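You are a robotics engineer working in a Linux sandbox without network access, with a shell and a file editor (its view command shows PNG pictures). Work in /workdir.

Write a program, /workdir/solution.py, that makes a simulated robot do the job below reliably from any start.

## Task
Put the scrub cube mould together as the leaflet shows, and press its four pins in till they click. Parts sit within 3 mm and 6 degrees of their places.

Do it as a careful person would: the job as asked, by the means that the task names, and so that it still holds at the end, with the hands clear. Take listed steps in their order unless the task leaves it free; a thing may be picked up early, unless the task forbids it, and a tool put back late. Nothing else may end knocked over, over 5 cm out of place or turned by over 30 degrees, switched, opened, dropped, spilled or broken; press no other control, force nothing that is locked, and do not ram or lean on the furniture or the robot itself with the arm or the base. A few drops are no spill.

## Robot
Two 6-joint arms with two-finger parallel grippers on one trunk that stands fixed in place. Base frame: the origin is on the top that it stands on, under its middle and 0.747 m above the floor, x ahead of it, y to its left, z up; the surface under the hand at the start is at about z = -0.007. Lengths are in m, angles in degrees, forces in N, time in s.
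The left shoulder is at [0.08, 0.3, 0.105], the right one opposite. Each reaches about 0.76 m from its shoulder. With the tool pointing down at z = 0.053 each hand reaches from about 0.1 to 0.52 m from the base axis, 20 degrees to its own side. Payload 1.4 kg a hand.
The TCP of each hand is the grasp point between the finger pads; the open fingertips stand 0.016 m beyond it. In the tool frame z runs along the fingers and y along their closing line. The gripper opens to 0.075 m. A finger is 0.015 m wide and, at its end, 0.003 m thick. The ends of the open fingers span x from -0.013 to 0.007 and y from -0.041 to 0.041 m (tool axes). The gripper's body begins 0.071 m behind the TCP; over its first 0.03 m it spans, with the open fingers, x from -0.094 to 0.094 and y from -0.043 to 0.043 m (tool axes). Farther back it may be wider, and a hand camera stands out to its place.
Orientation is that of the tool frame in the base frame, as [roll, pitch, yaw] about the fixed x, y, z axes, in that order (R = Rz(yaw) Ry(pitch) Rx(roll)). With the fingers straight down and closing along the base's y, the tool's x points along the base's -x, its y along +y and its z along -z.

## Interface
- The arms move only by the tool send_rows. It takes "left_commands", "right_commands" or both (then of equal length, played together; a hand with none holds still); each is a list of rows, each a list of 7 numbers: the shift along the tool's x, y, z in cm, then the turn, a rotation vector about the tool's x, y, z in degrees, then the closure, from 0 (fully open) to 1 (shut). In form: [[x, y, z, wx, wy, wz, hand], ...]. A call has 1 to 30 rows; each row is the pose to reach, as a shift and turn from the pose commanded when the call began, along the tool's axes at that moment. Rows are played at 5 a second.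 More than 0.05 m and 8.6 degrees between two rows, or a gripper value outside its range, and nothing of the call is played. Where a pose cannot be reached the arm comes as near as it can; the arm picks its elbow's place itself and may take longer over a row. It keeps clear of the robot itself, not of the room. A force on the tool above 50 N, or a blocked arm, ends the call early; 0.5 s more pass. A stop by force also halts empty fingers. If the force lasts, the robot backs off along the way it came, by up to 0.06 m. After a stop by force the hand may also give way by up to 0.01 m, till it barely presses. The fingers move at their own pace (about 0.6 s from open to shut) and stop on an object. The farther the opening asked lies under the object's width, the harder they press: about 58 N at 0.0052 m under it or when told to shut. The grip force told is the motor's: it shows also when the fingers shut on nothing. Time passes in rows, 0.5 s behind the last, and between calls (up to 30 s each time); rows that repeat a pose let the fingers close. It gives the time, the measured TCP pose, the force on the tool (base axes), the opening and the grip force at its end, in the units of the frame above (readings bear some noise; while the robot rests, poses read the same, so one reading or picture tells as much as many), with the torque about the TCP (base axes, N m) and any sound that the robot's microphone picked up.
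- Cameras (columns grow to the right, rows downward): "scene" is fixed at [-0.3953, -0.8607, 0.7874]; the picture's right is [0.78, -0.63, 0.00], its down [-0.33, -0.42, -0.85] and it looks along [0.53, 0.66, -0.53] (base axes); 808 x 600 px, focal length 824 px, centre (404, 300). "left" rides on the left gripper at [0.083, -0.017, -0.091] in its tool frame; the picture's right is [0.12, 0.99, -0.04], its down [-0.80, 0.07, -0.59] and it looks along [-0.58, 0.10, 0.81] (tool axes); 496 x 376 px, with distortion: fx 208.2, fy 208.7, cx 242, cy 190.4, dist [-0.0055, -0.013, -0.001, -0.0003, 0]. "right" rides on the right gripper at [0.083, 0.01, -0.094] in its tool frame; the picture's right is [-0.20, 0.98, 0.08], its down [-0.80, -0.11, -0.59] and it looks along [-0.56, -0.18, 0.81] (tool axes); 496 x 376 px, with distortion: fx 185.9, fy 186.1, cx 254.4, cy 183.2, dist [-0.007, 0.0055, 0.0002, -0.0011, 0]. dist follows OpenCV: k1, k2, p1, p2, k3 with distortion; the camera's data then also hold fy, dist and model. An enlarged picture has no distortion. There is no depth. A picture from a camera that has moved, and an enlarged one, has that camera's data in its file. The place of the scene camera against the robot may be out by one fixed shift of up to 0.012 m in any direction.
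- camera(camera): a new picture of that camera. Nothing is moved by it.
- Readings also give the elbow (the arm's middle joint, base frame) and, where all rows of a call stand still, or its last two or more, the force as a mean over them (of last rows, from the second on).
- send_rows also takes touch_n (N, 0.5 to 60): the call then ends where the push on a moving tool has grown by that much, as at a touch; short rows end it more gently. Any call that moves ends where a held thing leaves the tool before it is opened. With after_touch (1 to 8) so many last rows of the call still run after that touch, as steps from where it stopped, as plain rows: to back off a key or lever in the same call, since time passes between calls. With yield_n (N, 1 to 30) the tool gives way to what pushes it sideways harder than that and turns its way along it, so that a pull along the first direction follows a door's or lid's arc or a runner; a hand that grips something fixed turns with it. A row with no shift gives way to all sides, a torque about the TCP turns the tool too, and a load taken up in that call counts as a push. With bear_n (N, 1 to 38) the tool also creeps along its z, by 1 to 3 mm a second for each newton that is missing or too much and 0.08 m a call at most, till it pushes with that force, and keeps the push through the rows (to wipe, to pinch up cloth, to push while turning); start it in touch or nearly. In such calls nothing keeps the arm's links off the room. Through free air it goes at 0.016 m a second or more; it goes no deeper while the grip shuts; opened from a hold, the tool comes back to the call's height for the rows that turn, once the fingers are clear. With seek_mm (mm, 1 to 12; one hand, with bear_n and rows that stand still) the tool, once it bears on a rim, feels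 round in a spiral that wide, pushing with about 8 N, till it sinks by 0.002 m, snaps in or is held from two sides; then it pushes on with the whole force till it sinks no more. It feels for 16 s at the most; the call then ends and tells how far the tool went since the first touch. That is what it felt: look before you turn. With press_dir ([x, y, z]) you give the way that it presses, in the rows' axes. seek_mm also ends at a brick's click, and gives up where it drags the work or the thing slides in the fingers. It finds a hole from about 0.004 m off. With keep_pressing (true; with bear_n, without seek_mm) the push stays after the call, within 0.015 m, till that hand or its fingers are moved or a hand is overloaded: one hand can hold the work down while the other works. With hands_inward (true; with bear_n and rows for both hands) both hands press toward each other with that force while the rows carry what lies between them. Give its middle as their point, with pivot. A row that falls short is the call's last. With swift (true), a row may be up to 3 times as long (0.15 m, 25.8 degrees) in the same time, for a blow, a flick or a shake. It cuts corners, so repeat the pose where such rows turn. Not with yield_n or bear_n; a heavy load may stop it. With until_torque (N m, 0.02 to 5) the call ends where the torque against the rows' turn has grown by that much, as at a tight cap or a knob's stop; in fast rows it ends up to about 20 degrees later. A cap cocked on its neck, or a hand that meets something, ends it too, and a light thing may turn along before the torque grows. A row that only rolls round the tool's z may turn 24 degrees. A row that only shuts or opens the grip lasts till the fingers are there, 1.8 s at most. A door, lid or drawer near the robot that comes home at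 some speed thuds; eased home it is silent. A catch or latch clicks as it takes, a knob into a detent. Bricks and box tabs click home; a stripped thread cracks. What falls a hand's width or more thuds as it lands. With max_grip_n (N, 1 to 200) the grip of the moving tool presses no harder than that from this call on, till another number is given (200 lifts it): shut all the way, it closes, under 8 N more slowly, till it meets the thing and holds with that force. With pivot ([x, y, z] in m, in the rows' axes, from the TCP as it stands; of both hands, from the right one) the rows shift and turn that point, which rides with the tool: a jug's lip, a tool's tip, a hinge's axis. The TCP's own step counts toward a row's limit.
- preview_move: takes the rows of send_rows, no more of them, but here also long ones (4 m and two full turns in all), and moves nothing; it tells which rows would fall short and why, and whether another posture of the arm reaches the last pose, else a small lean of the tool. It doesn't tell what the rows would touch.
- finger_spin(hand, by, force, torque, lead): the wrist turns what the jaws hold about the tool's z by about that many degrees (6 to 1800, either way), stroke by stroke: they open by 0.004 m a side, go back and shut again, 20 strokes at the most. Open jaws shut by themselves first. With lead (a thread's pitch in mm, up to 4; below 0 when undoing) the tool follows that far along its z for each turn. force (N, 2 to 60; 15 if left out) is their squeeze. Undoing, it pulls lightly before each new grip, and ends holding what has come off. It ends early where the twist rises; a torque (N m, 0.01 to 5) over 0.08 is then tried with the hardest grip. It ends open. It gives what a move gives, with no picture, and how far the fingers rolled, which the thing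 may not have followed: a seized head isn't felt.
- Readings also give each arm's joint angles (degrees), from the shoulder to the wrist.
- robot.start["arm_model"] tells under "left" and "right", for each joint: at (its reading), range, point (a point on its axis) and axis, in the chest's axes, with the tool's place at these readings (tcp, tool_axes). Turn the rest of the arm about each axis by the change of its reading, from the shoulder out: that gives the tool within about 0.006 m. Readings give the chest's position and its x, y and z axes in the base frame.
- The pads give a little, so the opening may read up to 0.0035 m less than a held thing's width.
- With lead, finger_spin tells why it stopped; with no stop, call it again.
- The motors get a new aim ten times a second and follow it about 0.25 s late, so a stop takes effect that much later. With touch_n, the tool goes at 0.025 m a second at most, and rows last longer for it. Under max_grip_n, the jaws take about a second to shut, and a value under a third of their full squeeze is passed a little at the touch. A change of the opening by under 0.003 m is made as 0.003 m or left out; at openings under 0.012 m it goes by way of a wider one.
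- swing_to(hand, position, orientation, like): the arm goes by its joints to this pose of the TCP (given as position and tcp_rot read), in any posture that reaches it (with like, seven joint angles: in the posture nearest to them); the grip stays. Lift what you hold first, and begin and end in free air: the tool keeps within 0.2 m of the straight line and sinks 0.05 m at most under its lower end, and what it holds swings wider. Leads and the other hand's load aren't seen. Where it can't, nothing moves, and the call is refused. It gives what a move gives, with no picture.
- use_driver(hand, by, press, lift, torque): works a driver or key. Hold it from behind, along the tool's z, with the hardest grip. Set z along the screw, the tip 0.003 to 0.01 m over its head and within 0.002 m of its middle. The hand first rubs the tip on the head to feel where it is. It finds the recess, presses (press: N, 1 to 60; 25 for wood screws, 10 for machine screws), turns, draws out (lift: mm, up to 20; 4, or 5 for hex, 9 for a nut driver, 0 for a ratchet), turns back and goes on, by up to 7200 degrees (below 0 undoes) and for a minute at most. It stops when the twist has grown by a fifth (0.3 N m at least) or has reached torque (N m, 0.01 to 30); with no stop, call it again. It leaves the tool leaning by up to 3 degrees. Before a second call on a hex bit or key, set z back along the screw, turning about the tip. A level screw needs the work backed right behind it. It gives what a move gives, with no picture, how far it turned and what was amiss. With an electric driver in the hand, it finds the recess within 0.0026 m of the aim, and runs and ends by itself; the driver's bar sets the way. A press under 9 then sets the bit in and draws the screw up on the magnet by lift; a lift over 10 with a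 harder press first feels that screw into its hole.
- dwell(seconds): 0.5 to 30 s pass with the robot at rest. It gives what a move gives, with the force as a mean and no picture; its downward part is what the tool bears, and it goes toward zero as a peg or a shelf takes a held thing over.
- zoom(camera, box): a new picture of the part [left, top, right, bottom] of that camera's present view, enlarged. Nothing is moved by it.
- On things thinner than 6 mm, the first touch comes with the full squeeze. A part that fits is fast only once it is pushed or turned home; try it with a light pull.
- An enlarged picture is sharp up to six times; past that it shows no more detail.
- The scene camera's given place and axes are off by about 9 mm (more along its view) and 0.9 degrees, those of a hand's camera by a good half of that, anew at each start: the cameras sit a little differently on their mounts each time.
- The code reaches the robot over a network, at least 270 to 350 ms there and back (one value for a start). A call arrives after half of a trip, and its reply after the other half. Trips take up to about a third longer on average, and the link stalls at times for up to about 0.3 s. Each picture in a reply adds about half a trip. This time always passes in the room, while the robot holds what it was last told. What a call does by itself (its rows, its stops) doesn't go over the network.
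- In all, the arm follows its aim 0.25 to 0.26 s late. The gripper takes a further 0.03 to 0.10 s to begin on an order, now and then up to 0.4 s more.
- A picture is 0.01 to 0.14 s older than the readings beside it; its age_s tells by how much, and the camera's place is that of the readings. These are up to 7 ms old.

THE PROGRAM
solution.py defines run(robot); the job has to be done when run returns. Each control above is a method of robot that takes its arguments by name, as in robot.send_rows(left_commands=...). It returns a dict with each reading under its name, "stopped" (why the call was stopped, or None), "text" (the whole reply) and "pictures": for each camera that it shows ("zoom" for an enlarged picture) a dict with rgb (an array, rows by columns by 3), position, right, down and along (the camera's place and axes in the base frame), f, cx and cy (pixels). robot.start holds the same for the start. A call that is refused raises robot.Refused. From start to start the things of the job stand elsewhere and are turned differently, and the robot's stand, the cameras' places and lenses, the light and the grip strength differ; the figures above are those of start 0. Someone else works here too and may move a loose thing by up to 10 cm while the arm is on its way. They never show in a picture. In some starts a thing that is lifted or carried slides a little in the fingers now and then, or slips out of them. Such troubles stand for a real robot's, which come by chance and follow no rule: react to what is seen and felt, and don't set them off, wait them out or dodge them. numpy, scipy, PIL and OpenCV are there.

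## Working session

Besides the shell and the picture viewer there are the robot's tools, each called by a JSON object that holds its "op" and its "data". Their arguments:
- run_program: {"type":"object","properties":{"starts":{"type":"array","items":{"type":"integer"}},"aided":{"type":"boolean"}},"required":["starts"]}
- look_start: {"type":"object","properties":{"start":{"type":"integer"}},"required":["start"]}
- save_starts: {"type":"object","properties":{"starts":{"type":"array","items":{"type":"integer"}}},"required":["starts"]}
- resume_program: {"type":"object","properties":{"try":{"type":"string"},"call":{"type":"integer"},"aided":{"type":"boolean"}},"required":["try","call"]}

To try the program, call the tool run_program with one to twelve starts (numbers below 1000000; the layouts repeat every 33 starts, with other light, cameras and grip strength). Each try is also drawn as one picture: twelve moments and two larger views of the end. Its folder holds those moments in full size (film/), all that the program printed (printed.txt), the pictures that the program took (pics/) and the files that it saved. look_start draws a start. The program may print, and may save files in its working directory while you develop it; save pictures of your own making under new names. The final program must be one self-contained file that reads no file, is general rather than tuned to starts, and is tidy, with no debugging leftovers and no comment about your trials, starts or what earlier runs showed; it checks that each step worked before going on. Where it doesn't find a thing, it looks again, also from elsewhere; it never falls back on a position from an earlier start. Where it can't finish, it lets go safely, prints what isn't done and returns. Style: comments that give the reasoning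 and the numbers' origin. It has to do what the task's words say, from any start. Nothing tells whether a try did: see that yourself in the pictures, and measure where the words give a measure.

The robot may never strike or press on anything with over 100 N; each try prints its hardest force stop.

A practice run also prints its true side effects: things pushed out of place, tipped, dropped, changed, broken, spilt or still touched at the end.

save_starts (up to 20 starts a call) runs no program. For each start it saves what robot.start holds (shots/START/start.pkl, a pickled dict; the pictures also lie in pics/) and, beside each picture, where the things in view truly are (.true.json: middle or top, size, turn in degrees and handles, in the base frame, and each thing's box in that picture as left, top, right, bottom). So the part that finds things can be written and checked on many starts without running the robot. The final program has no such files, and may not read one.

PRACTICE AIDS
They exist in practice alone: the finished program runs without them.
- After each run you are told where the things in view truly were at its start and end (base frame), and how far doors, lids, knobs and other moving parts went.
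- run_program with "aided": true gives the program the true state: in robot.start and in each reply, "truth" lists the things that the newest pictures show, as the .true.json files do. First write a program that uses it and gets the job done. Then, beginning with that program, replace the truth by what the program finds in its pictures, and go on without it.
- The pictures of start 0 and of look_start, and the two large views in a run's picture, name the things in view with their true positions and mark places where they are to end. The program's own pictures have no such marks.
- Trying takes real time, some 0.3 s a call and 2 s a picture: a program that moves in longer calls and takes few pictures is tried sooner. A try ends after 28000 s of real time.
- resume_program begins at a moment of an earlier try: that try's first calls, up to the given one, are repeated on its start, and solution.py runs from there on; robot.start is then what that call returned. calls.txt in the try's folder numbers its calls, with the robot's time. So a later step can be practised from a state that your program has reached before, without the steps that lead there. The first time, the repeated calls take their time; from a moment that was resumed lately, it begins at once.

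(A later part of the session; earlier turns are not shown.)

```bash
cd /workdir && cat src/e_room.py src/g_bench.py src/h_plan.py
```

```text
# ---------------------------------------------------------------- keeping clear

FAR = 0.03  # clearances beyond this aren't told apart
SLACK = 2 * DEG  # kept from the joints' ends, for corrections
# Spheres round the arm's links (link, x, y, z, radius), from pictures of the robot and from where preview_move has
# the hand meet the arm. The first five make up the upper arm.
LINK_SPHERES = [(1, 0, 0, 0, 0.045), *[(1, 0, 0, z, 0.033) for z in (0.05, 0.1, 0.15, 0.2)], (2, 0.17, 0, 0.06, 0.04),
                (3, 0, 0, 0, 0.048), (3, 0.068, 0, -0.074, 0.042), (4, 0, 0, 0, 0.04), (5, 0, 0, -0.055, 0.036)]
FOOT = ((-0.04, -0.11, -0.2), (0.04, 0.11, -0.04))  # an arm's foot, about its shoulder
# What stands in the same place at every start, as (pose, low corner, high corner): the post between the arms, and
# a leaning wall in front of the leaflet and the other things at the back of the table.
FIXTURES = [(shift(), (-0.3, -0.055, -0.1), (0.055, 0.055, 1.0)),
            (shift(x=0.47) @ turn(Y, 25 * DEG), (0, -1, -0.1), (0.5, 1, 0.6))]


def gripper_spheres(arm, width):
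    """Spheres (x, y, z, radius) that fill the fingers, the gripper's body and the camera, in the tool's frame."""
    spheres = [(x, y, -77, 17) for x in (-78, -54, -30, -6) for y in (-28, 0, 28)]
    for side, z in itertools.product((-1, 1), (15, 12, 9, 6, 3, 0, -4, -8, -13, -19, -27, -37, -50)):
        front, back, thickness = finger_section(z)
        r = thickness / 2
        spheres += [(x, side * (width / 2 / MM + r), z, r)
                    for x in np.linspace(back + r, front - r, 1 + math.ceil((front - back - 2 * r) / max(4.5, 2.5 * r)))]
    camera = arm.mount[:3, 3] / MM
    spheres += [(*(camera - 8 * arm.mount[:3, Z]), 23), (50, camera[Y] / 2, -112, 18), (15, 0, -112, 18)]
    return np.array(spheres) * MM


def arm_spheres(arm, joints, width, load=np.zeros((0, 4))):
    """Centres (posture, sphere, xyz) and radii of the spheres round the arm and its load, the arm's own first."""
    links, at_tool = arm.links(joints), np.r_[gripper_spheres(arm, width), load]
    centres = [apply(links[sphere[0]], [sphere[1:4]]) for sphere in LINK_SPHERES] + [apply(links[-1], at_tool[:, :3])]
    return np.concatenate(centres, 1), np.r_[[sphere[4] for sphere in LINK_SPHERES], at_tool[:, 3]]


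def clearance(arm, joints, width, boxes, load=np.zeros((0, 4))):
    """For each posture, the least distance of the arm, from its forearm on, and its load to the boxes."""
    centres, radii = arm_spheres(arm, joints, width, load)
    own, own_radii, centres, radii = centres[:, :5], radii[:5], centres[:, 5:], radii[5:]
    distances = np.full(centres.shape[:2], FAR)
    for k in range(5):
        distances = np.minimum(distances, norm(centres - own[:, k, None]) - radii - own_radii[k])
    radii = np.broadcast_to(radii, distances.shape)
    bottoms = centres[..., Z] - radii - FAR
    for pose, low, high in boxes:
        near = bottoms < apply(pose, grid(*zip(low, high)).T)[:, Z].max()
        local = apply(inv(pose), centres[near])
        beyond = np.maximum(low - local, local - high)
        signed = norm(np.maximum(beyond, 0)) + np.minimum(beyond.max(1), 0)
        distances[near] = np.minimum(distances[near], signed - radii[near])
    return distances.min(1, initial=FAR)


def load_of(arm):
    return np.zeros((0, 4)) if arm.held is None else np.pad(apply(arm.hold, arm.held.points[::4]), ((0, 0), (0, 1)))


def route(arm, goal, boxes):
    """The corners of a clear way to the goal posture: the straight one, else the shortest of many detours."""
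    if arm.slack(goal) < 0:
        raise Setback(f"the {arm.hand} arm doesn't reach")
    start, load = arm.joints, load_of(arm)
    ends = clearance(arm, np.array([start, goal]), arm.width, boxes, load)
    random = np.random.default_rng(0)
    ways = [[goal]]
    for size in np.linspace(4, 45, 400) * DEG:
        aside = size * random.normal(size=6) * (0.5, 1, 1, 1, 0.5, 0.5)
        first, last = np.sort(random.uniform(-0.3, 1.3, 2)).clip(0, 1)
        corners = [start + share * (goal - start) + aside for share in (first, last)]
        ways.append([*np.clip(corners, *(arm.limits + (SLACK, -SLACK)).T + arm.joint_errors), goal])
    for wanted, growth in ((0.02, 0.2), (0.008, 0.05)):
        for way in ways:
            postures = np.concatenate([arm.steps(a, b, 0.008, 3 * DEG) for a, b in zip([start] + way, way)])
            gone = 0.008 * growth * np.arange(len(postures))
            needed = np.minimum(wanted, np.minimum(ends[0] + gone, ends[1] + gone[::-1]) - 2 * MM)
            if all(np.all(clearance(arm, postures[part], arm.width, boxes, load) > needed[part])
                   for part in (slice(0, None, 5), slice(None))):
                return way
    raise Setback(f"no clear way for the {arm.hand} arm")


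def pointing_down(heading, lean=0.0, roll=0.0):
    """The tool's axes with its camera's side toward the heading; a lean swings the fingertips to that side."""
    return turn(Z, heading) @ turn(X, math.pi + roll) @ turn(Y, lean)


def viewpoints(arm, target, distances, boxes):
    """Clear postures that show the target, and the sight line from each."""
    heading, lean, roll, distance = grid(np.arange(0, 360, 15) * DEG, np.arange(-20, 51, 14) * DEG,
                                         np.arange(-28, 29, 14) * DEG, distances)
    postures, sights = np.zeros((0, 6)), np.zeros((0, 3))
    # In the tool's frame: just beyond the fingertips is best; near the arm's own foot, beside or between them must do.
    for sight in unit([(-0.47, 0, 1), (-0.5, 0.5, 1), (-0.5, -0.5, 1), (-1.0, 0, 1)]):
        poses = shift(*target) @ pointing_down(heading, lean, roll) @ frame(origin=-arm.mount[:3, 3] - np.outer(distance, sight))
        joints, lines = arm.joints_for(poses), poses[:, :3, :3] @ sight
        good = np.flatnonzero((arm.slack(joints) > 2 * SLACK) & (lines[:, Z] < -0.7))
        good = good[clearance(arm, joints[good], arm.width, boxes, load_of(arm)) > 0.02]
        postures, sights = np.r_[postures, joints[good]], np.r_[sights, lines[good]]
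        if len(postures) >= 12:
            break
    if not len(postures):
        raise Setback(f"the {arm.hand} camera can't be brought to look there")
    return postures, sights


# ---------------------------------------------------------------- the bench

PARKED = np.array([-75, -20, 100, 70, 90, 0]) * DEG  # either arm, swung out to its own side with the hand raised
TALLEST = 0.075  # nothing of the kit stands higher above the table


def facing(pose, like):
    """Of the two poses that look the same for a part with two like ends, the one nearer to another."""
    return pose if pose[:3, X] @ like[:3, X] > 0 else pose @ turn(Z, math.pi)


class Bench:
    """The two arms, and what their cameras have told of the things on the table."""

    def __init__(self, robot):
        self.arms = [Arm(robot, "left"), Arm(robot, "right")]
        self.table, self.base, self.unit, self.shapes = 0.0, None, MM, {}
        self.built = []  # the mould so far, in the base's frame
        self.unchecked = False  # whether its last part has yet to be found home
        self.loose = []  # the parts seen elsewhere, in the robot's frame
        self.tray = []
        self.failed_grips = []  # the tool's poses

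    def mould(self):
        return [Part(shape, self.base @ pose) for shape, pose in self.built]

    def others(self, without=None):
        return [part for part in self.mould() + self.loose if part is not without]

    def loose_parts(self, name):
        return [part for part in self.loose if part.shape.name == name]

    def forget(self, part):
        self.loose = [other for other in self.loose if other is not part]

    def boxes(self, arm, without=None, high=False):
        """All that the arm has to keep clear of; with high, it stays above whatever may stand on the table."""
        boxes = [*FIXTURES, (self.arms[arm is self.arms[0]].shoulder, (-0.055, -0.055, -0.2), (0.055, 0.055, 0.06)),
                 *[(each.shoulder, *FOOT) for each in self.arms],
                 (shift(), (-1, -1, -1), (1, 1, self.table + TALLEST * high))]
        return boxes if high else boxes + hulls_of(self.others(without) + self.tray)

    def travel(self, arm, posture, high=False, opening=None):
        """Bring one arm to a posture, the other out of its way first."""
        if opening is not None:
            arm.opening = opening
        other = self.arms[arm is self.arms[0]]
        if np.abs(other.joints - PARKED).max() > 10 * DEG:
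            other.follow(route(other, PARKED, self.boxes(other) + self.boxes(other, high=True)))
        arm.follow(route(arm, posture, self.boxes(arm) + self.boxes(arm, high=high)[-1:]))

    def view(self, arm, target, distances, merit=lambda postures, sights: -sights[:, Z]):
        """Go to look at the target, as steeply as may be unless another merit is given."""
        postures, sights = viewpoints(arm, target, distances, self.boxes(arm, high=True))
        self.travel(arm, postures[np.argmax(merit(postures, sights) - 0.01 * norm(postures - arm.joints))], high=True)

    def calibrate(self, arm, hint):
        """Look at the bare base from seven sides, to learn how this arm errs. Gives the base's pose and scale."""
        shape, targets = base_shape(1.0), itertools.cycle([hint, (0.29, 0.1, 0), (0.29, -0.1, 0), (0.29, 0.3, 0)])
        base, pictures, sightings, visited = None, [], [], []

        def novelty(postures, sights):
            return norm((postures[:, None] - visited) * (1, 1, 1, 1, 1, 0.5)).min(1) - 3 * sights[:, Z]

        for _ in range(20):
            try:
                if base is None:
                    self.view(arm, next(targets), [0.32])
                else:
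                    self.view(arm, base[:3, 3], (0.24, 0.28, 0.32), novelty)
            except Setback:
                base = None
                continue
            picture = arm.look()
            pictures.append(picture)
            visited.append(arm.joints)
            base = find_base(picture, shape, BASE_HEIGHT * MM)
            if base is None:
                dbg("no base")
                continue
            base = facing(base, turn(Z, -90 * DEG))
            sightings.append((arm.joints_for(arm.reading), inv(picture.pose) @ base))
            tips = find_fingertips(arm, pictures) if len(sightings) >= 7 else None
            if tips is None:
                continue
            fitted, scale, worst = calibrate(arm, sightings, tips, shift(*base[:2, 3], 0.014) @ turn(Z, yaw_of(base)))
            dbg("calib", arm.hand, fitted[:3, 3] / MM, round(yaw_of(fitted) / DEG, 1), "scale %.4f worst %.1f" % (scale, worst), arm.joint_errors / DEG)
            keep("calib", hand=arm.hand, base=fitted, scale=scale, je=arm.joint_errors, me=arm.mount_error, sightings=sightings, tips=tips)
            if worst < 7:
                # The base is white, which tells this camera's colour cast.
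                spots = picture.project(apply(base, grid(np.linspace(-0.09, 0.09, 10), (-0.04, 0, 0.04), [0]).T))
                arm.gains, arm.calibrated = 215 / np.median(sample(picture.rgb, spots[picture.shows(spots)]), 0), True
                return fitted, scale
            # The sightings disagree, so the base has been moved between them.
            sightings = sightings[3:]
        raise Setback(f"the {arm.hand} camera doesn't find the base")

    def set_up(self):
        left, right = self.arms
        by_right, right_scale = self.calibrate(right, (0.29, 0.05, 0))
        by_left, left_scale = self.calibrate(left, by_right[:3, 3])
        # Each arm's foot stands some millimetres from where it is said to; both are to tell of one frame.
        self.base = by_left
        if norm(gap(by_left, by_right)[:3]) < 0.035:
            self.base = nudged(by_left, gap(by_left, by_right) / 2)
            left.restand(self.base @ inv(by_left))
            right.restand(self.base @ inv(by_right))
        scale = (left_scale + right_scale) / 2
        self.unit, self.table = scale * MM, self.base[Z, 3] - BASE_HEIGHT * scale * MM
        self.shapes = {"pin": pin_shape(scale), **{name: plate_shape(name, scale) for name in PLATES}}
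        self.built = [Part(base_shape(scale), np.eye(4))]

    def outlooks(self, side):
        """Yield pictures of the table from one place after another, beginning on this side of the base (1 is left)."""
        x, y = self.base[:2, 3]
        for dx, dy in [(0, 0.27), (-0.05, 0.33), (0.05, 0.22), (-0.08, 0.22), (0, 0.42), (0, 0), (0, -0.27), (-0.05, -0.38)]:
            arm = self.arms[int(y + side * dy < 0)]
            try:
                self.view(arm, (x + dx, y + side * dy, self.table), (0.3, 0.33))
            except Setback:
                continue
            yield arm.look()

    def survey(self, wanted):
        """Look for standing plates until as many of each kind are known as wanted says."""
        found = []
        self.loose = [part for part in self.loose if part.shape.name not in wanted]
        for picture in self.outlooks(1 if PLATES[next(iter(wanted))][4] else -1):
            for name in wanted:
                found += find_plates(picture, self.shapes[name], self.table + TRAY[2] * self.unit, self.others())
            parts = []
            for _, part in sorted(found, key=lambda sighting: -sighting[0]):
                on_base = np.all(np.abs(apply(inv(self.base), part.pose[:3, 3])[:2]) < np.array(BASE_HALF) * self.unit)
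                if not on_base and not any(same_place(other.pose, part.pose) for other in parts):
                    parts.append(part)
            if all(sum(part.shape.name == name for part in parts) >= count for name, count in wanted.items()):
                break
        self.loose += parts

    def place_tray(self):
        """The long plates stand in the slots of their tray, which tells where its rim and rack are."""
        poses = [facing(part.pose, turn(Z, -90 * DEG)) for part in self.loose_parts("side wall") + self.loose_parts("long divider")]
        poses.sort(key=lambda pose: pose[X, 3])
        if len(poses) == len(TRAY_SLOTS):
            middles = [apply(pose, (0, -slot * self.unit, 0)) for pose, slot in zip(poses, TRAY_SLOTS)]
            pose = shift(*np.median(middles, 0)[:2], self.table) @ turn(Z, np.median([yaw_of(pose) for pose in poses]))
            self.tray = [Part(tray_shape(self.unit / MM), pose)]
            # Till the pins have been looked for, the rack is taken to be full.
            racked = pose @ frame(origin=grid(RACK_HOLES, [RACK[0]], [RACK[3] + HEAD_HALF]).T * self.unit)
            self.loose = [part for part in self.loose if part.shape.name != "pin"] + [Part(self.shapes["pin"], pin) for pin in racked]

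    def find_mould(self):
        """Look where the mould is now."""
        x, y = self.base[:2, 3]
        for dx, dy in [(0, 0), (0, 0.08), (0, -0.08), (-0.06, 0), (0.06, 0)]:
            arm = min(self.arms, key=lambda arm: abs(arm.shoulder[Y, 3] - y - dy) + 0.3 * (arm.held is not None))
            try:
                self.view(arm, (x + dx, y + dy, self.table), (0.3, 0.33))
            except Setback:
                continue
            picture = arm.look()
            guesses = [self.base, *(facing(pose, self.base) for pose in base_guesses(picture, self.built[0].shape, self.base[Z, 3]))]
            for shape, seat in [part for part in self.built if part.shape.name in PLATES][-1:]:
                plates = find_plates(picture, shape, (self.base @ seat)[Z, 3], [], 0)
                guesses += [facing(plate.pose, self.base @ seat) @ inv(seat) for _, plate in plates]
            fits = [fit([picture], self.built, guess, (8, 8, 3, 0.5, 0.5, 3), 8) for guess in guesses]
            pose, share = max(fits, key=lambda result: result[1])
            dbg("find mould", gap(self.base, pose) / np.repeat([MM, DEG], 3), np.array([f[1] for f in fits]))
            if share > 0.65:
                self.base = pose
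                return
        raise Setback("the mould can't be found")

    def examine_pins(self, near):
        """Look closely from two sides at what seems to be a pin, and note the pins that are there."""
        arm, pictures = self.arms[int(near[Y] < 0)], []

        def apart(postures, sights):
            first = unit(near - pictures[0].pose[:3, 3])
            return np.minimum(np.arccos(np.clip(sights @ first, -1, 1)), 40 * DEG) - sights[:, Z]

        for merit in ((), (apart,)):
            self.view(arm, near, (0.2, 0.24, 0.28), *merit)
            pictures.append(arm.look(near + grid(*[(-0.03, 0.03)] * 3).T))
        for pose in find_pins(pictures, self.shapes["pin"], near, self.table, [part for part in self.others() if part.shape.name != "pin"]):
            if np.all(norm(self.known_pins() - pose[:3, 3]) > 0.012):
                self.loose.append(Part(self.shapes["pin"], pose))

    def known_pins(self):
        return np.reshape([part.pose[:3, 3] for part in self.others() if part.shape.name == "pin"], (-1, 3))

    def survey_pins(self, count):
        """Look for pins until this many loose ones are known."""
        self.loose = [part for part in self.loose if part.shape.name != "pin"]
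        for picture in self.outlooks(1):
            for spot in red_spots(picture):
                eye, ray = picture.pose[:3, 3], picture.ray(spot)
                near = eye + ray * (self.table + 0.025 - eye[Z]) / min(ray[Z], -0.01)
                if on_table(near) and np.all(norm(np.cross(self.known_pins() - eye, ray)) > 0.014):
                    with contextlib.suppress(Setback):
                        self.examine_pins(near)
            if len(self.loose_parts("pin")) >= count:
                return


# ---------------------------------------------------------------- choosing grips

LIFT = 0.05  # the straight way up from a grip or a seat: it takes a plate's foot above the others' tops
GAPE = 0.011  # by how much the open fingers are wider than the part
PINCH = shift(-1.5 * MM, 0, -10.5 * MM)  # a pin lies this near the fingers' ends, which keeps them off the table
# Merits are 0 at best; 1 is about the worth of a millimetre of room beside a finger.
LAST_RESORT = -20


class Grips(NamedTuple):
    poses: np.ndarray  # of the tool, in the part's frame
    merits: np.ndarray
    width: float
    opening: float
    offset: np.ndarray = np.eye(4)  # of the open hand; the shutting fingers draw the part into line


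class Move(NamedTuple):
    merit: float
    arm: Arm
    part: Part
    grip: np.ndarray
    kind: Grips
    goal: np.ndarray


def likenesses(shape):
    """The turns about its z after which a part looks as before."""
    return turn(Z, np.arange(0, 360, 10 if shape.name == "pin" else 180) * DEG)


def setting_grips(shape):
    """The grips with which a part can be set in: the best are in its middle and from straight above."""
    if shape.name == "pin":
        along, lean = grid((0, 5 * shape.unit), np.r_[-70:-44:4, -40:41:10, 46:71:4] * DEG)
        poses = shift(z=along) @ pointing_down(0, lean) @ PINCH
    else:
        # Cross parts are held between the long plates, where the tapering fingers can't go as deep.
        depth = 0.023 if PLATES[shape.name][4] else 0.016
        along, lean = grid(np.arange(-60, 61, 4) * shape.unit, np.arange(-40, 41, 10) * DEG)
        poses = shift(along, 0, shape.height - depth) @ pointing_down(0, lean) @ shift(z=-FINGERTIP)
    return Grips(poses, -np.abs(along) / 0.02 - np.abs(lean) / (20 * DEG), shape.thickness, shape.thickness + GAPE)


def carrying_grips(shape):
    """The grips that only carry a lying pin: by its head or, where it lies against something, by its shaft or its ends."""
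    along, lean, back = grid((0, -8, 8), np.r_[-135:-44:15, 45:136:15], (0, 2.5))
    head = Grips(shift(z=along * shape.unit) @ pointing_down(0, lean * DEG) @ PINCH @ shift(z=-back * MM),
                 -np.abs(along) / 10 - np.abs(np.abs(lean) - 90) / 20 - 1.5 * back, shape.thickness, shape.thickness + GAPE)
    # The fingers' slanting backs must lean away from the head.
    lean, width = np.r_[-140:-109:15, 60:136:15], 2 * SHAFT_RADIUS * shape.unit
    shaft = Grips(shift(z=-27 * shape.unit) @ pointing_down(0, lean * DEG) @ PINCH @ shift(z=-2 * MM),
                  -5 - np.abs(np.abs(lean) - 90) / 20, width, width + 0.009)
    top, tip, back = HEAD_HALF * shape.unit, PIN_TIP * shape.unit, shift(z=-2 * MM)
    ends = Grips(shift(z=(top + tip) / 2) @ turn(X, np.array([-90, 90]) * DEG) @ PINCH @ back, np.full(2, -7.0), top - tip, top - tip + GAPE)
    return [head, shaft, ends,
            *(grips._replace(merits=grips.merits - 3, offset=shift(y=side * 3 * MM)) for grips in (head, shaft) for side in (-1, 1)),
            *(shaft._replace(merits=shaft.merits - 3, opening=0.024, offset=turn(Z, side * 30 * DEG)) for side in (-1, 1))]


def ease(arm, poses, opening, boxes, lift=LIFT):
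    """For each tool pose, the merit of bringing the open hand straight down to it; -inf if that can't be done."""
    low, high = arm.joints_for(poses), arm.joints_for(shift(z=lift) @ poses)
    slack, room = np.minimum(arm.slack(low), arm.slack(high)), np.full(poses.shape[:-2], FAR)
    askew = np.abs(poses[..., Z, Y])
    good = (slack > SLACK) & (askew < math.sin(22 * DEG)) & (poses[..., Z, Z] < -0.3)
    for height in (0, lift / 4, lift):
        room[good] = np.minimum(room[good], clearance(arm, arm.joints_for(shift(z=height) @ poses[good]), opening, boxes))
        good &= room > -4 * MM
    # Places are known only to some millimetres and the soft arms do no harm by a graze, so an overlap may be tried.
    cramp = np.interp(room / MM, (-4, -1, 1, 5), (2 * LAST_RESORT, LAST_RESORT, -4, 0))
    # An arm that is nearly stretched follows its commands badly.
    stretch = np.minimum(high[..., 2] / DEG - 50, 0) / 8
    return np.where(good, cramp + np.minimum(slack / DEG - 8, 0) / 3 + stretch - 5 * askew, -np.inf)


def easiest(arm, shape, poses, grips, opening, boxes):
    """For each grip, the best ease with a part at one of these poses or their likenesses, and that pose."""
    poses = (np.array(poses)[:, None] @ likenesses(shape)).reshape(-1, 4, 4)
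    eases = ease(arm, poses[:, None] @ grips, opening, boxes)
    return eases.max(0), poses[eases.argmax(0)]
```

```bash
cd /workdir && cat src/c_vision.py src/f_find.py src/z_log.py
```

```text
# ---------------------------------------------------------------- pictures

def colour_strength(rgb, colour):
    """Grows with the light on a face of this colour, and is nil on other colours."""
    r, g, b = rgb[..., 0], rgb[..., 1], rgb[..., 2]
    if colour == "any":
        strength = 20 * np.sqrt(rgb + 10)
    elif colour == "white":
        strength = (r + g + b) / 3 - 0.7 * (rgb.max(-1) - rgb.min(-1))
    elif colour == "black":
        strength = 255 - rgb.max(-1)
    elif colour == "purple":
        strength = np.minimum(b - g, 4 * (r - g))
    elif colour == "green":
        strength = g - np.maximum(r, b)
    elif colour == "blue":
        strength = np.minimum(b - r, 4 * np.minimum(g - r, b - g))
    elif colour == "yellow":
        strength = np.minimum(g, 3 * r - 2 * g) - b
    else:
        strength = r - g - np.abs(g - b)
    return np.maximum(strength, 0)


class Picture:
    def __init__(self, data, gains=(1, 1, 1)):
        self.rgb = data["rgb"].astype(np.float32) * np.float32(gains)
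        self.size = np.array(self.rgb.shape[1::-1])
        self.f, self.centre = data["f"], np.array([data["cx"], data["cy"]]) - 0.5
        axes = np.c_[data["right"], data["down"], data["along"]]
        self.pose = frame(Rotation.from_matrix(axes).as_matrix(), data["position"])
        self.hidden = np.zeros(self.rgb.shape[:2], np.uint8)
        self.maps = {}
        self.index = dbg_index()

    def strength(self, colour, blur=0.6):
        if (colour, blur) not in self.maps:
            self.maps[colour, blur] = colour_strength(cv2.GaussianBlur(self.rgb, (0, 0), blur), colour)
        return self.maps[colour, blur]

    def pixels(self, in_camera):
        return in_camera[..., :2] / np.maximum(in_camera[..., 2:], 0.005) * self.f + self.centre

    def project(self, points):
        return self.pixels(apply(inv(self.pose), points))

    def ray(self, uv):
        return unit(self.pose[:3, :3] @ np.r_[(np.asarray(uv) - self.centre) / self.f, 1.0])

    def hide(self, in_camera, margin):
        """Mark what a convex piece of the gripper covers; the fingertips are about 0.13 m from the camera."""
        hull = cv2.convexHull(np.int32(self.pixels(in_camera).round()))
        cv2.fillConvexPoly(self.hidden, hull, 1)
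        cv2.polylines(self.hidden, [hull], True, 1, round(2 * margin / 0.13 * self.f) + 1)

    def shows(self, uv, margin=3):
        inside = np.all((uv > margin) & (uv < self.size - 1 - margin), -1)
        at = np.clip(uv, 0, self.size - 1).round().astype(int)
        return inside & (self.hidden[at[..., 1], at[..., 0]] == 0)


def sample(image, uv):
    flat = np.float32(uv).reshape(-1, uv.shape[-2], 2)
    values = cv2.remap(image, flat, None, cv2.INTER_LINEAR, borderMode=cv2.BORDER_REPLICATE)
    return values.reshape(uv.shape[:-1] + image.shape[2:])


def blocked(eye, points, boxes):
    """Which sight lines from the eye to the points pass through one of the boxes."""
    rays = points - eye
    rays = np.where(np.abs(rays) < 1e-9, 1e-9, rays)[:, None]
    a, b = (boxes[:, 0] + 0.2 * MM - eye) / rays, (boxes[:, 1] - 0.2 * MM - eye) / rays
    enter, leave = np.minimum(a, b).max(2), np.maximum(a, b).min(2)
    return np.any((enter < leave) & (enter < 1) & (leave > 0), 1)


class Outline:
    """The edge points of a shape that a picture should show, with the way in which its colour falls off at each."""

    def __init__(self, picture, shape, pose, others=()):
        self.picture, self.colour = picture, shape.colour
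        eye = apply(inv(pose), picture.pose[:3, 3])
        sight = eye - shape.points
        front1, front2 = (shape.n1 * sight).sum(1) > 0, (shape.n2 * sight).sum(1) > 0
        # Light comes from above: of two visible faces the one that looks more upward is the brighter.
        brighter = (shape.n1 - shape.n2) @ pose[Z, :3]
        convex = (shape.into1 * shape.n2).sum(1) < 0
        crease = (shape.n1 * shape.n2).sum(1) < 0.75 if shape.name == "pin" else np.abs(brighter) > 0.5
        use = np.where(front1 & front2, crease, (front1 | front2) & convex)
        points = apply(pose, shape.points)
        index = np.flatnonzero(use & picture.shows(picture.project(points)))
        index = index[~blocked(eye, shape.points[index], shape.boxes)]
        for other, other_pose in others:
            # Other parts are taken a little thick, as an edge right beside one can't be told from that part's own.
            boxes = other.boxes + np.array([[-MM], [MM]]) * (other.name != "base")
            index = index[~blocked(apply(inv(other_pose), picture.pose[:3, 3]), apply(inv(other_pose), points[index]), boxes)]
        self.points, points = shape.points[index], points[index]
        self.uv = picture.project(points)
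        into = np.where(np.where(front1 & front2, brighter > 0, front1)[:, None], shape.into1, shape.into2)
        along, into = (picture.project(points + MM * way[index] @ pose[:3, :3].T) - self.uv for way in (shape.along, into))
        normals = unit(along[:, ::-1] * (1, -1))
        self.normals = normals * np.where((normals * into).sum(1) > 0, -1, 1)[:, None]

    def match(self, reach):
        """Look up to reach pixels across each edge for the place where the colour falls off most."""
        self.found = np.zeros(len(self.uv), bool)
        self.target = np.zeros(len(self.uv))
        if len(self.uv) < 5:
            return self
        step = 0.5 if reach <= 6 else 1.0
        offsets = np.arange(-reach - 2 * step, reach + 2.1 * step, step)
        # A pin is glossy and its shaft grey, so once its red has been found, any change of colour marks its edges.
        glossy = self.colour == "red" and reach <= 6
        image = self.picture.strength("any", 0.9) if glossy else self.picture.strength(self.colour, 0.6 if reach <= 6 else 1.2)
        profile = sample(image, self.uv[:, None] + offsets[:, None] * self.normals[:, None])
        fall = (profile[:, :-2] - profile[:, 2:]) / (2 * step)
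        fall = norm(fall) - 1 if glossy else fall
        middle, offsets = fall[:, 1:-1], offsets[2:-2]
        peaks = np.where((middle >= fall[:, :-2]) & (middle >= fall[:, 2:]), middle, 0)
        best = (peaks * np.exp(-0.7 * (offsets / reach) ** 2)).argmax(1)
        rows = np.arange(len(best))
        a, b, c = fall[rows, best], peaks[rows, best], fall[rows, best + 2]
        shift = offsets[best] + step * np.clip(0.5 * (c - a) / np.maximum(2 * b - a - c, 1e-6), -0.5, 0.5)
        self.found = b > max(2.5, 0.12 * np.percentile(b, 85))
        self.target = (self.uv * self.normals).sum(1) + shift
        return self

    def misses(self, pose):
        """Pixels by which the matched edges are missed with the shape at this pose."""
        return ((self.picture.project(apply(pose, self.points)) * self.normals).sum(1) - self.target)[self.found]


# Pixels. Neighbouring points of an edge err alike, so each counts for less than its own scatter of 0.3 would say.
EDGE_NOISE = 1.2


def fit(pictures, members, guess, doubts, reach, others=()):
    """Lay the edges of a rigid group of shapes on those in the pictures.

    members and others are lists of (shape, pose), the members' poses in the group's frame; others only hide things.
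    doubts tells how far the guess may be out along and about its own axes (mm, degrees), reach how far from the
    guess edges are looked for (mm). Gives the group's pose and the share of its edges that were found there.
    """
    # A seventh unknown is the part of a pixel by which blur and shading make every outline too wide or too narrow.
    prior = np.diag(np.r_[doubts * np.repeat([MM, DEG], 3), 0.5] ** -2.0)
    pixels = reach * MM * max(picture.f / norm(picture.pose[:3, 3] - guess[:3, 3]) for picture in pictures)
    reaches = [*np.geomspace(max(pixels, 3), 2.5, 2 + round(2 * math.log(max(pixels, 3) / 2.5))), 2.5]
    x = np.zeros(7)
    for pixels in reaches:
        placed = [(shape, guess @ motion(x) @ offset) for shape, offset in members]
        outlines = [(Outline(picture, *placed[i], [*placed[:i], *placed[i + 1:], *others]).match(pixels), members[i][1])
                    for picture in pictures for i in range(len(members))]

        def misses(x):
            pose = guess @ motion(x)
            return np.concatenate([outline.misses(pose @ offset) for outline, offset in outlines]) + x[6]

        for _ in range(3):
            missed = misses(x)
            slopes = np.stack([(misses(x + step) - missed) / 1e-6 for step in 1e-6 * np.eye(7)])
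            weighted = slopes / (1 + (2.5 * missed / pixels) ** 2) ** 2 / EDGE_NOISE ** 2
            x -= np.linalg.solve(weighted @ slopes.T + prior, weighted @ missed + prior @ x)
    keep("fit", x=x, guess=guess, doubts=doubts, reach=reach, members=[(s.name, p) for s, p in members], others=[(s.name, p) for s, p in others], uv=[(o.picture.index, np.float32(o.uv), o.found) for o, _ in outlines])
    return guess @ motion(x), np.sum(1 / (1 + (misses(x) / 1.4) ** 4)) / max(20, sum(len(outline.uv) for outline, _ in outlines))


def best_fit(pictures, shape, guesses, doubts, reach, others=()):
    fits = [fit(pictures, [Part(shape, np.eye(4))], guess, doubts, reach, others) for guess in guesses]
    return max(fits, key=lambda result: result[1])


TABLE = ((0.0, -0.6), (0.5, 0.8))  # the part of the table that the arms reach, short of the leaflet


def on_table(points):
    return np.all((points[..., :2] > TABLE[0]) & (points[..., :2] < TABLE[1]), -1)


def sweep(picture, image, height, pitch, yaws, respond, least, count):
    """Search a level plane of the table for a pattern, at these yaws.

    respond gets the image laid on the plane, pitch apart and NaN where unseen, and scores each place. Gives the best
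    places that score more than least and lie well apart, as (score, pose).
    """
    seen = np.where(picture.hidden > 0, np.nan, image).astype(np.float32)
    table = grid(np.arange(TABLE[0][X], TABLE[1][X], 0.02), np.arange(TABLE[0][Y], TABLE[1][Y], 0.02), [height]).T
    table = table[picture.shows(picture.project(table))]
    peaks = []
    for yaw in yaws if len(table) else ():
        corners = apply(turn(Z, -yaw), table)
        plane = turn(Z, yaw) @ frame(origin=corners.min(0) - (0.02, 0.02, 0))
        to_camera = (inv(picture.pose) @ plane)[:3, [X, Y, 3]] * (pitch, pitch, 1)
        to_pixels = np.array([[picture.f, 0, picture.centre[0]], [0, picture.f, picture.centre[1]], [0, 0, 1]]) @ to_camera
        size = ((np.ptp(corners[:, :2], axis=0) + 0.04) / pitch).astype(int)
        scores = respond(cv2.warpPerspective(seen, to_pixels, size, flags=cv2.INTER_LINEAR | cv2.WARP_INVERSE_MAP,
                                             borderValue=math.nan))
        rows, columns = np.nonzero((scores == cv2.dilate(scores, np.ones((9, 25)))) & (scores > least))
        places = apply(plane, np.c_[columns, rows, 0 * rows] * pitch)
        peaks += zip(scores[rows, columns][on_table(places)], places[on_table(places)], itertools.repeat(yaw))
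    best = []
    for score, place, yaw in sorted(peaks, key=lambda peak: -peak[0]):
        if len(best) < count and all(np.any(np.abs(apply(inv(pose), place)[:2]) > (0.11, 0.008)) for _, pose in best):
            best.append((score, shift(*place) @ turn(Z, yaw)))
    return best


# ---------------------------------------------------------------- finding things

def base_guesses(picture, shape, height):
    """Poses at which the picture shows something like the base: a white square with four dark grooves."""
    pitch = 4 * MM
    white = picture.strength("white", 1.0)
    white = np.clip(white / np.percentile(white, 97), 0.5, 1)

    def respond(flat):
        flat, scores = np.nan_to_num(flat, nan=0.75), []
        for size in (0.9, 1.0, 1.1):
            x, y = np.abs(np.meshgrid(*[np.arange(-35, 36) * pitch / shape.unit / size] * 2))
            beyond = np.maximum(x - BASE_HALF[0], y - BASE_HALF[1])
            grooves = (x < GROOVE_HALF_LENGTH) & np.any([np.abs(y - middle) < 5 for middle, _ in GROOVES], 0)
            top, border = (beyond < 0) & ~grooves, (beyond > 0) & (beyond < 14)
            pattern = 2 * top / top.sum() - border / border.sum() - grooves / grooves.sum()
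            scores.append(cv2.filter2D(flat, -1, pattern.astype(np.float32), borderType=cv2.BORDER_REPLICATE))
        return np.max(scores, 0)

    return [pose for _, pose in sweep(picture, white, height, pitch, np.arange(-180, 0, 4) * DEG, respond, 0.1, 3)]


def find_base(picture, shape, height):
    """The pose of the bare base, wherever the picture shows it, or None."""
    for guess in base_guesses(picture, shape, height):
        pose, share = fit([picture], [(shape, np.eye(4))], guess, (10, 10, 30, 4, 4, 4), 14)
        pose, share = fit([picture], [(shape, np.eye(4))], pose, (10, 10, 30, 4, 4, 4), 7)
        if share > 0.82:
            return pose
    return None


def find_fingertips(arm, pictures):
    """Where the point between the open fingertips lies in the hand's camera."""
    # The fingers stay dark while what lies behind them changes from picture to picture.
    picture = copy.copy(pictures[0])
    picture.rgb, picture.maps = np.max([other.rgb for other in pictures], 0), {}
    picture.pose, picture.hidden = arm.told_mount, 0 * picture.hidden
    guesses = shift(z=np.array([0, -8, 8]) * MM)
    pose, share = best_fit([picture], fingertips_shape(arm.width), guesses, (6, 6, 6, 0.01, 0.01, 0.01), 10)
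    dbg("tips", pose[:3, 3] / MM, share)
    return apply(inv(arm.told_mount) @ pose, (0, 0, FINGERTIP)) if share > 0.75 else None


def calibrate(arm, sightings, tips, base):
    """Fit the arm's joint and camera errors, the base's pose and the kit's scale to sightings of the base.

    A sighting is a read posture and the pose that a base of scale 1 has in the camera; base is a first guess.
    Gives the base, the scale and the worst miss in standard deviations.
    """
    postures, seen = (np.array(values) for values in zip(*sightings))
    postures = postures + [arm.sag(posture) for posture in postures]
    # How far each may be out: the base's x, y, z and yaw, the scale, the joints' zeros, the camera's seat.
    spreads = np.r_[0.05, 0.05, 0.01, 10 * DEG, 0.05, [0.8 * DEG] * 3, [2.5 * DEG] * 3, [5 * MM] * 3, [0.35 * DEG] * 3]

    def misses(x):
        x = x * spreads
        cameras = arm.pose_at(postures + x[5:11]) @ arm.told_mount @ motion(x[11:])
        found = cameras @ frame(seen[:, :3, :3], seen[:, :3, 3] * (1 + x[4]))
        base_misses = twist(inv(nudged(base, np.r_[x[:3], 0, 0, x[3]])) @ found) / np.repeat([0.8 * MM, 0.2 * DEG], 3)
        tip_misses = (apply(arm.told_mount @ motion(x[11:]), tips) - (0, 0, FINGERTIP)) / (0.3 * MM)
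        return np.r_[base_misses.ravel(), tip_misses]

    x = least_squares(lambda x: np.r_[misses(x), x], np.zeros(len(spreads)), loss="soft_l1", f_scale=2.0).x
    worst, x = np.abs(misses(x)).max(), x * spreads
    arm.joint_errors, arm.mount_error = x[5:11], motion(x[11:])
    return nudged(base, np.r_[x[:3], 0, 0, x[3]]), 1 + x[4], worst


def find_plates(picture, shape, floor, others, least=0.5):
    """The plates of this kind that stand on a floor at this height, as (how well they were seen, part)."""
    pitch, yaws = 1.25 * MM, np.arange(0, 180, 2) * DEG
    aside, length = round((shape.thickness / 2 + 4 * MM) / pitch), round(2 * shape.half_length / pitch)

    def respond(flat):
        # The top edge catches the most light: it is a bar with more of the colour than both its sides, by much more
        # than the tenth that the table's grain makes. What is hidden counts a little for it.
        ridge = (flat - np.maximum(np.roll(flat, aside, 0), np.roll(flat, -aside, 0))) / (flat + 15)
        return cv2.blur(np.nan_to_num(np.clip((ridge - 0.1) / 0.25, -0.3, 1), nan=0.2), (length, 3))

    found = []
    for score, top in sweep(picture, picture.strength(shape.colour), floor + shape.height, pitch, yaws, respond, 0.5, 5):
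        guess = top @ shift(z=-shape.height)
        if norm(top[:3, 3] - picture.pose[:3, 3]) < 0.43 and not any(same_place(guess, part.pose) for _, part in found):
            pose, share = fit_standing(picture, shape, guess, [part for part in others if not same_place(guess, part.pose)])
            dbg("  plate", shape.name, pose[:3, 3] / MM, round(yaw_of(pose) / DEG, 1), "score %.2f share %.2f" % (score, share))
            ends = apply(pose, grid(np.array([-1.05, 1.05]) * shape.half_length, [0], [shape.height]).T)
            if share > least and picture.shows(picture.project(ends)).all():
                found.append((score + share, Part(shape, pose)))
    return found


def fit_standing(picture, shape, guess, others):
    """Fit an upright plate. Its long edges match wherever it is slid along itself, so several places are tried."""
    return best_fit([picture], shape, guess @ shift(x=np.arange(-24, 25, 8) * MM), (8, 4, 1.5, 0.2, 0.2, 2), 6, others)


def same_place(pose, other):
    """Whether two plates at these poses would stand in each other."""
    return np.all(np.abs(apply(inv(pose), other[:3, 3])[:2]) < (0.11, 0.009))


def red_mask(picture):
    red = cv2.GaussianBlur(picture.rgb[..., 0], (0, 0), 1.0)
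    return np.uint8((picture.strength("red", 1.0) > 15 + 0.4 * red) & (picture.hidden == 0))


def red_spots(picture):
    """The middles, in pixels, of the red patches that are large enough to be heads of pins."""
    _, _, stats, middles = cv2.connectedComponentsWithStats(red_mask(picture))
    return middles[1:][stats[1:, cv2.CC_STAT_AREA] > (0.007 / 0.35 * picture.f) ** 2]


def crossing(pictures, spots):
    """The point nearest to the sight lines through these pixels, by how much they miss it, and the pictures shifted
    so that they don't: two camera places disagree by a millimetre or two, which is many pixels when enlarged."""
    across = [np.eye(3) - np.outer(picture.ray(spot), picture.ray(spot)) for picture, spot in zip(pictures, spots)]
    point = np.linalg.solve(sum(across) + 1e-9 * np.eye(3), sum(a @ picture.pose[:3, 3] for a, picture in zip(across, pictures)))
    steps = [a @ (point - picture.pose[:3, 3]) for a, picture in zip(across, pictures)]
    pictures = [copy.copy(picture) for picture in pictures]
    for picture, step in zip(pictures, steps):
        picture.pose = frame(origin=step) @ picture.pose
    return point, norm(steps).max(), pictures


PIN_DOUBTS = (3, 3, 3, 25, 25, 0.01)


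def find_pins(pictures, shape, near, table, others):
    """The poses of the pin nearest to this point and of those that touch it, in two pictures from different sides."""
    crossings = [crossing(pictures, spots) for spots in itertools.product(*map(red_spots, pictures))]
    crossings = [(norm(point[:2] - near[:2]) + 3 * miss, point, shifted) for point, miss, shifted in crossings
                 if miss < 6 * MM and 0 < point[Z] - table < 0.08]
    if not crossings:
        return []
    _, point, pictures = min(crossings, key=lambda choice: choice[0])
    # Heads that touch make one red patch, so lying pins are also tried all round its middle.
    bearing, out, yaw, tilt = np.c_[[0, 0, 0, 0], grid([0], [0], range(0, 360, 60), [45]), grid([0], [0], range(0, 180, 30), [90]),
                                    grid(range(0, 360, 45), [0.013], range(0, 180, 30), [90])]
    guesses = frame(origin=point) @ turn(Z, bearing * DEG) @ shift(x=out) @ turn(Z, yaw * DEG) @ turn(Y, tilt * DEG)
    fits = [best_fit(pictures, shape, [guess], PIN_DOUBTS, 5, others) for guess in guesses]
    masks, pins = [red_mask(picture) for picture in pictures], []
    for pose, share in sorted(fits, key=lambda result: -result[1]):
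        core = apply(pose, grid((-4, 4), (-4, 4), range(-12, 13, 4)).T * shape.unit)
        red = np.mean([sample(mask, picture.project(core)) for mask, picture in zip(masks, pictures)])
        if share > 0.2 and red > (0.8 if pins else 0.5) and all(norm(pose[:3, 3] - pin[:3, 3]) > 0.9 * shape.thickness for pin in pins):
            pose, share = settle_pin(pictures, shape, pose, table, others)
            if share > 0.5:
                pins.append(pose)
    return pins


def settle_pin(pictures, shape, pose, table, others):
    """Refine a rough fit of a pin's head, and find out at which end the shaft is."""
    alone = [best_fit([picture], shape, [pose], PIN_DOUBTS, 4, others)[0] for picture in pictures]
    point, miss, pictures = crossing(pictures, [picture.project(seen[:3, 3]) for picture, seen in zip(pictures, alone)])
    pose, _ = best_fit(pictures, shape, [frame(pose[:3, :3], point)], PIN_DOUBTS, 3, others)
    ends = [pose, pose @ turn(Y, math.pi)]
    evidence = [sum(shaft_contrast(picture, shape, end) for picture in pictures) for end in ends]
    if abs(pose[Z, Z]) > 0.75:
        # A steep pin stands on its tip if its head is high enough for that.
        evidence = [end[Z, Z] * (pose[Z, 3] - table - 0.026) for end in ends]
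    pose, share = best_fit(pictures, shape, [ends[np.argmax(evidence)]], PIN_DOUBTS, 2, others)
    pose[Z, 3] = max(pose[Z, 3], table + 0.4 * shape.thickness)
    dbg("  pin", pose[:3, 3] / MM, pose[:3, Z], "share %.2f" % share, np.array(evidence), "miss %.1f" % (miss / MM))
    return unspun(pose), share


def unspun(pose):
    """A pin's pose, turned about the pin's axis till its y is level."""
    x, y, z = pose[:3, Z]
    return frame(origin=pose[:3, 3]) @ turn(Z, math.atan2(y, x)) @ turn(Y, math.atan2(math.hypot(x, y), z))


def shaft_contrast(picture, shape, pose):
    """How clearly a grey rod stands out from both its sides where this pin's shaft should be."""
    line = apply(pose, np.outer(np.linspace(-21, -32, 8), (0, 0, shape.unit)))
    aside = unit(np.cross(pose[:3, Z], line[0] - picture.pose[:3, 3])) * shape.unit
    steps = np.add.outer((0, SHAFT_RADIUS + 1.5, -SHAFT_RADIUS - 1.5), np.arange(-2, 3))
    uv = picture.project(line + steps[..., None, None] * aside)
    middle, *sides = sample(cv2.GaussianBlur(picture.rgb, (0, 0), 1.2), uv)
    grey = np.ptp(middle, axis=-1) < 0.35 * middle.max(-1)
    # Blue is the colour in which the shaft outshines both the wood and its own shadow on the tray.
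    contrast = np.min([middle[..., 2] - side[..., 2] for side in sides], 0) / (middle[..., 2] + 10)
    return np.mean(np.maximum(contrast, 0) * grey * picture.shows(uv).all(0), -1).max()


import pickle as _pickle, time as _time
class _Logged:
    def __init__(self, robot):
        self._r = robot; self.start = robot.start; self.Refused = robot.Refused
        self.log = [('start', {}, self._strip(robot.start))]
        self.notes = []
    def _strip(self, r):
        o = dict(r)
        o['pictures'] = {k: {a: (b if a != 'rgb' else cv2.imencode('.jpg', b[:, :, ::-1], [cv2.IMWRITE_JPEG_QUALITY, 93, cv2.IMWRITE_JPEG_SAMPLING_FACTOR, cv2.IMWRITE_JPEG_SAMPLING_FACTOR_444])[1].tobytes()) for a, b in v.items()} for k, v in r.get('pictures', {}).items()}
        return o
    def __getattr__(self, name):
        f = getattr(self._r, name)
        def g(**kw):
            try:
                r = f(**kw)
            except Exception as e:
                self.log.append((name, kw, {'refused': str(e)})); raise
            self.log.append((name, kw, self._strip(r)))
            return r
        return g
_run = run
_L = None
def dbg(*a):
    print('[%d]' % (len(_L.log) - 1), *a)
def dbg_index():
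    return len(_L.log) - 1
def keep(name, **kw):
    import copy
    _L.notes.append((len(_L.log) - 1, name, copy.deepcopy(kw)))
def run(robot):
    global _L
    np.set_printoptions(precision=2, suppress=True, linewidth=200)
    L = _L = _Logged(robot); t0 = _time.time(); c0 = _time.process_time()
    try:
        _run(L)
    except BaseException:
        import traceback; print('CRASH', traceback.format_exc())
    finally:
        _pickle.dump((L.log, L.notes), open('log.pkl', 'wb'))
        print('wall %.0f cpu %.0f calls %d' % (_time.time() - t0, _time.process_time() - c0, len(L.log)))
        print(' ' * 3000)
def save_state(job):
    keep("state", job={k: ([(p.shape.name, p.pose) for p in v] if k in ("built", "loose", "tray", "clicked") else v) for k, v in job.__dict__.items() if k not in ("arms", "shapes")},
         arms=[{k: (v.name if k == "held" and v else v) for k, v in a.__dict__.items() if k not in ("robot", "lens", "reply")} for a in job.arms])
```

```bash
cd /workdir && cat pr.sh; cat show.py | head -50; ./pr.sh 018_start1 105 200 | cut -c1-200
```

```text
#!/bin/bash
# pr.sh run from to [exclude regex]
cut -c1-190 runs/$1/printed.txt | sed 's/ *$//' | awk -F'[][]' -v a=$2 -v b=$3 '$2>=a && $2<=b' | grep -Ev "${4:-^$}" | sed -E 's/ +/ /g'
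"""show.py run i j k ... : logged pictures with the last fits drawn"""
import sys
from dev import *
S=loadsrc(); a=sys.argv[1:]; k=1.0; cols=3; raw=False
while a[0].startswith('-'):
    o=a.pop(0)
    if o=='-k': k=float(a.pop(0))
    if o=='-c': cols=int(a.pop(0))
    if o=='-r': raw=True
log,notes=loadlog('runs/'+a[0]); ims=[]
for i in map(int,a[1:]):
    im=cv2.resize(getpic(log,i)['rgb'][:,:,::-1].copy(),None,fx=k,fy=k,interpolation=cv2.INTER_CUBIC)
    fs=[n for j,m,n in notes if m=='fit' and any(u[0]==i for u in n['uv'])]
    for n in ([] if raw else fs[-2:] if len(fs)<=3 else fs[-1:]): drawfit(im,n,k,i)
    cv2.putText(im,str(i),(5,18),0,.6,(0,255,255),2); ims.append(im)
mont(ims,min(cols,len(ims)),'v/show.png',1)
[106] refit [-3.27 1.8 -1.43 0.1 0.42 0.19] 0.82
[108] refit [ 0.03 -0.18 0.59 -0.02 0.28 0.1 ] 0.86
[108] steer [-0.5 0.97 0.94]
[109] steer [0.68 1.67 0.08]
[110] gripped 3.2 [ 0.76 1.49 -0.22 0.3 -0.45 -0.08]
[112] held [ 0.05 0.3 -0.15 -0.15 1.38 0.56] 0.88
[112] DELIVER -0.0
[115] held [ 0.1 0.31 0.7 -0.04 1. 0.58] 0.86
[115] mould [-1.23 -1.31 -0.94 -0.05 -0.11 -0.31] 0.88
[117] held [0.07 0.28 0.07 0.03 0.22 0.61] 0.87
[117] mould [ 0.59 0.19 0.48 -0.19 -0.03 0.16] 0.86
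[117] steer [0.43 1.96 2.49 0.13 1.98 1.06]
[119] held [-0.01 0.23 -0.64 0.05 -0.48 0.65] 0.87
[119] mould [ 0.45 -0.61 0.15 -0.03 0.03 -0.07] 0.85
[119] steer [0.84 0.82 1.58 0.46 0.86 2.27]
[121] held [ 0.01 0.17 -0.31 0.05 0.04 0.63] 0.87
[121] mould [ 0.2 -0.19 0.15 0.02 0. -0.03] 0.85
[121] steer [1.15 0.2 0.6 0.84 0.23 1.22]
[123] held [-0.03 0.21 0.49 0.05 0.09 0.67] 0.87
[123] mould [-0.18 0.29 -0.19 -0. 0.01 -0.01] 0.85
[123] steer [ 1.57 -0.77 -0.39 1.11 -0.72 0.51]
[125] held [ 0. 0.3 0.07 -0. 0.12 0.6 ] 0.86
[125] mould [-0. 0.05 0.03 0.06 -0.01 0.02] 0.84
[125] steer [-0.47 -0.3 -1.12 0.42 -0.4 -0.92]
[127] held [-0.11 0.32 -0.29 0. -0.68 0.61] 0.84
[127] mould [ 0.04 0.04 -0.03 0.03 0.04 0.02] 0.83
[127] at [ 2.28 -0.53 1.64 2.23 0.88 5.63] [ 0.9 -2.6 5. ]
[132] mould [-0.77 0.95 -0.25 0.1 0.22 0.28] 0.69
[132] rises long divider [0.37 8.7 ] 0.88
[137] mould [ 0.71 -1.83 -2.91 -0.38 -0.11 0.06] 0.70
[139] mould [-0. -0.32 0.26 -0.08 0.13 -0.01] 0.68
[139] steer [-0.1 0.57 3.6 ]
[141] mould [-0.08 -0.01 0.19 0.08 -0.02 0.02] 0.69
[141] steer [-0.42 0.23 0.7 ]
[143] push 4 [ 0.42 -1.19 -4. ] [ 0.6 -1. 4. ] None
[144] push 8 [ 0.61 -1.39 -4.5 ] [-0.7 -0.9 6.7] None
[145] push 12 [ 0.61 -1.52 -4.59] [ 0.4 0. 11.6] None
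[147] SETBACK the long divider stood proud
[154] plate long divider [247.57 15.18 0.86] 82.8 score 0.80 share 0.91
[154] find mould [ 0.25 -0.13 1. -0.52 -0.53 -0.29] [0.85 0.85 0.11 0.12 0.85]
[156] mould [-0.63 1.79 1.28 -0.13 0.42 0.07] 0.70
[156] rises long divider [0.53 8.91] 0.90
[161] mould [ 0.87 -1.87 -2.32 -0.57 -0.03 0.24] 0.73
[163] mould [-0.27 -0.07 -0.04 -0.06 0.06 -0.02] 0.71
[163] steer [-0.22 -0.99 4.06]
[165] mould [-0.33 -0.49 0.16 0.01 0.02 0.11] 0.72
[165] steer [-0.26 -1.08 0.23]
[167] push 4 [ 1.13 -0.27 -4.09] [-0.7 -1.1 3.4] None
[168] push 8 [ 1.97 -0.93 -4.75] [-3.5 -4.7 6.3] None
[169] push 12 [ 1.41 -0.94 -5.05] [-0.2 1.5 11.6] None
[171] SETBACK the long divider stood proud
[178] plate long divider [247.31 15.19 1.5 ] 82.9 score 0.79 share 0.90
[178] find mould [ 0.36 -0.69 1.11 -0.54 -0.62 -0.41] [0.86 0.86 0.11 0.13 0.86]
[180] mould [-1.22 2.01 1.1 -0.08 0.44 0.13] 0.70
[180] rises long divider [0.54 9.06] 0.91
[185] mould [ 0.82 -1.88 -2.82 -0.47 -0.04 0.15] 0.70
[187] mould [ 0.18 0.06 0.42 -0.06 0.09 -0.01] 0.68
[187] steer [-0.21 0.1 4.27]
[189] mould [-0.17 -0.16 0.01 -0.04 -0.01 0.01] 0.68
[189] steer [-0.02 0.36 0.15]
[191] push 4 [ 0.16 -0.81 -4.07] [-1.2 0.4 3.8] None
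[192] push 8 [-0.51 -0.5 -4.53] [-2.1 -4.1 5.8] None
[193] push 12 [ 0.16 -1. -4.92] [ 0.5 -1. 12.4] None
[195] SETBACK the long divider stood proud
```

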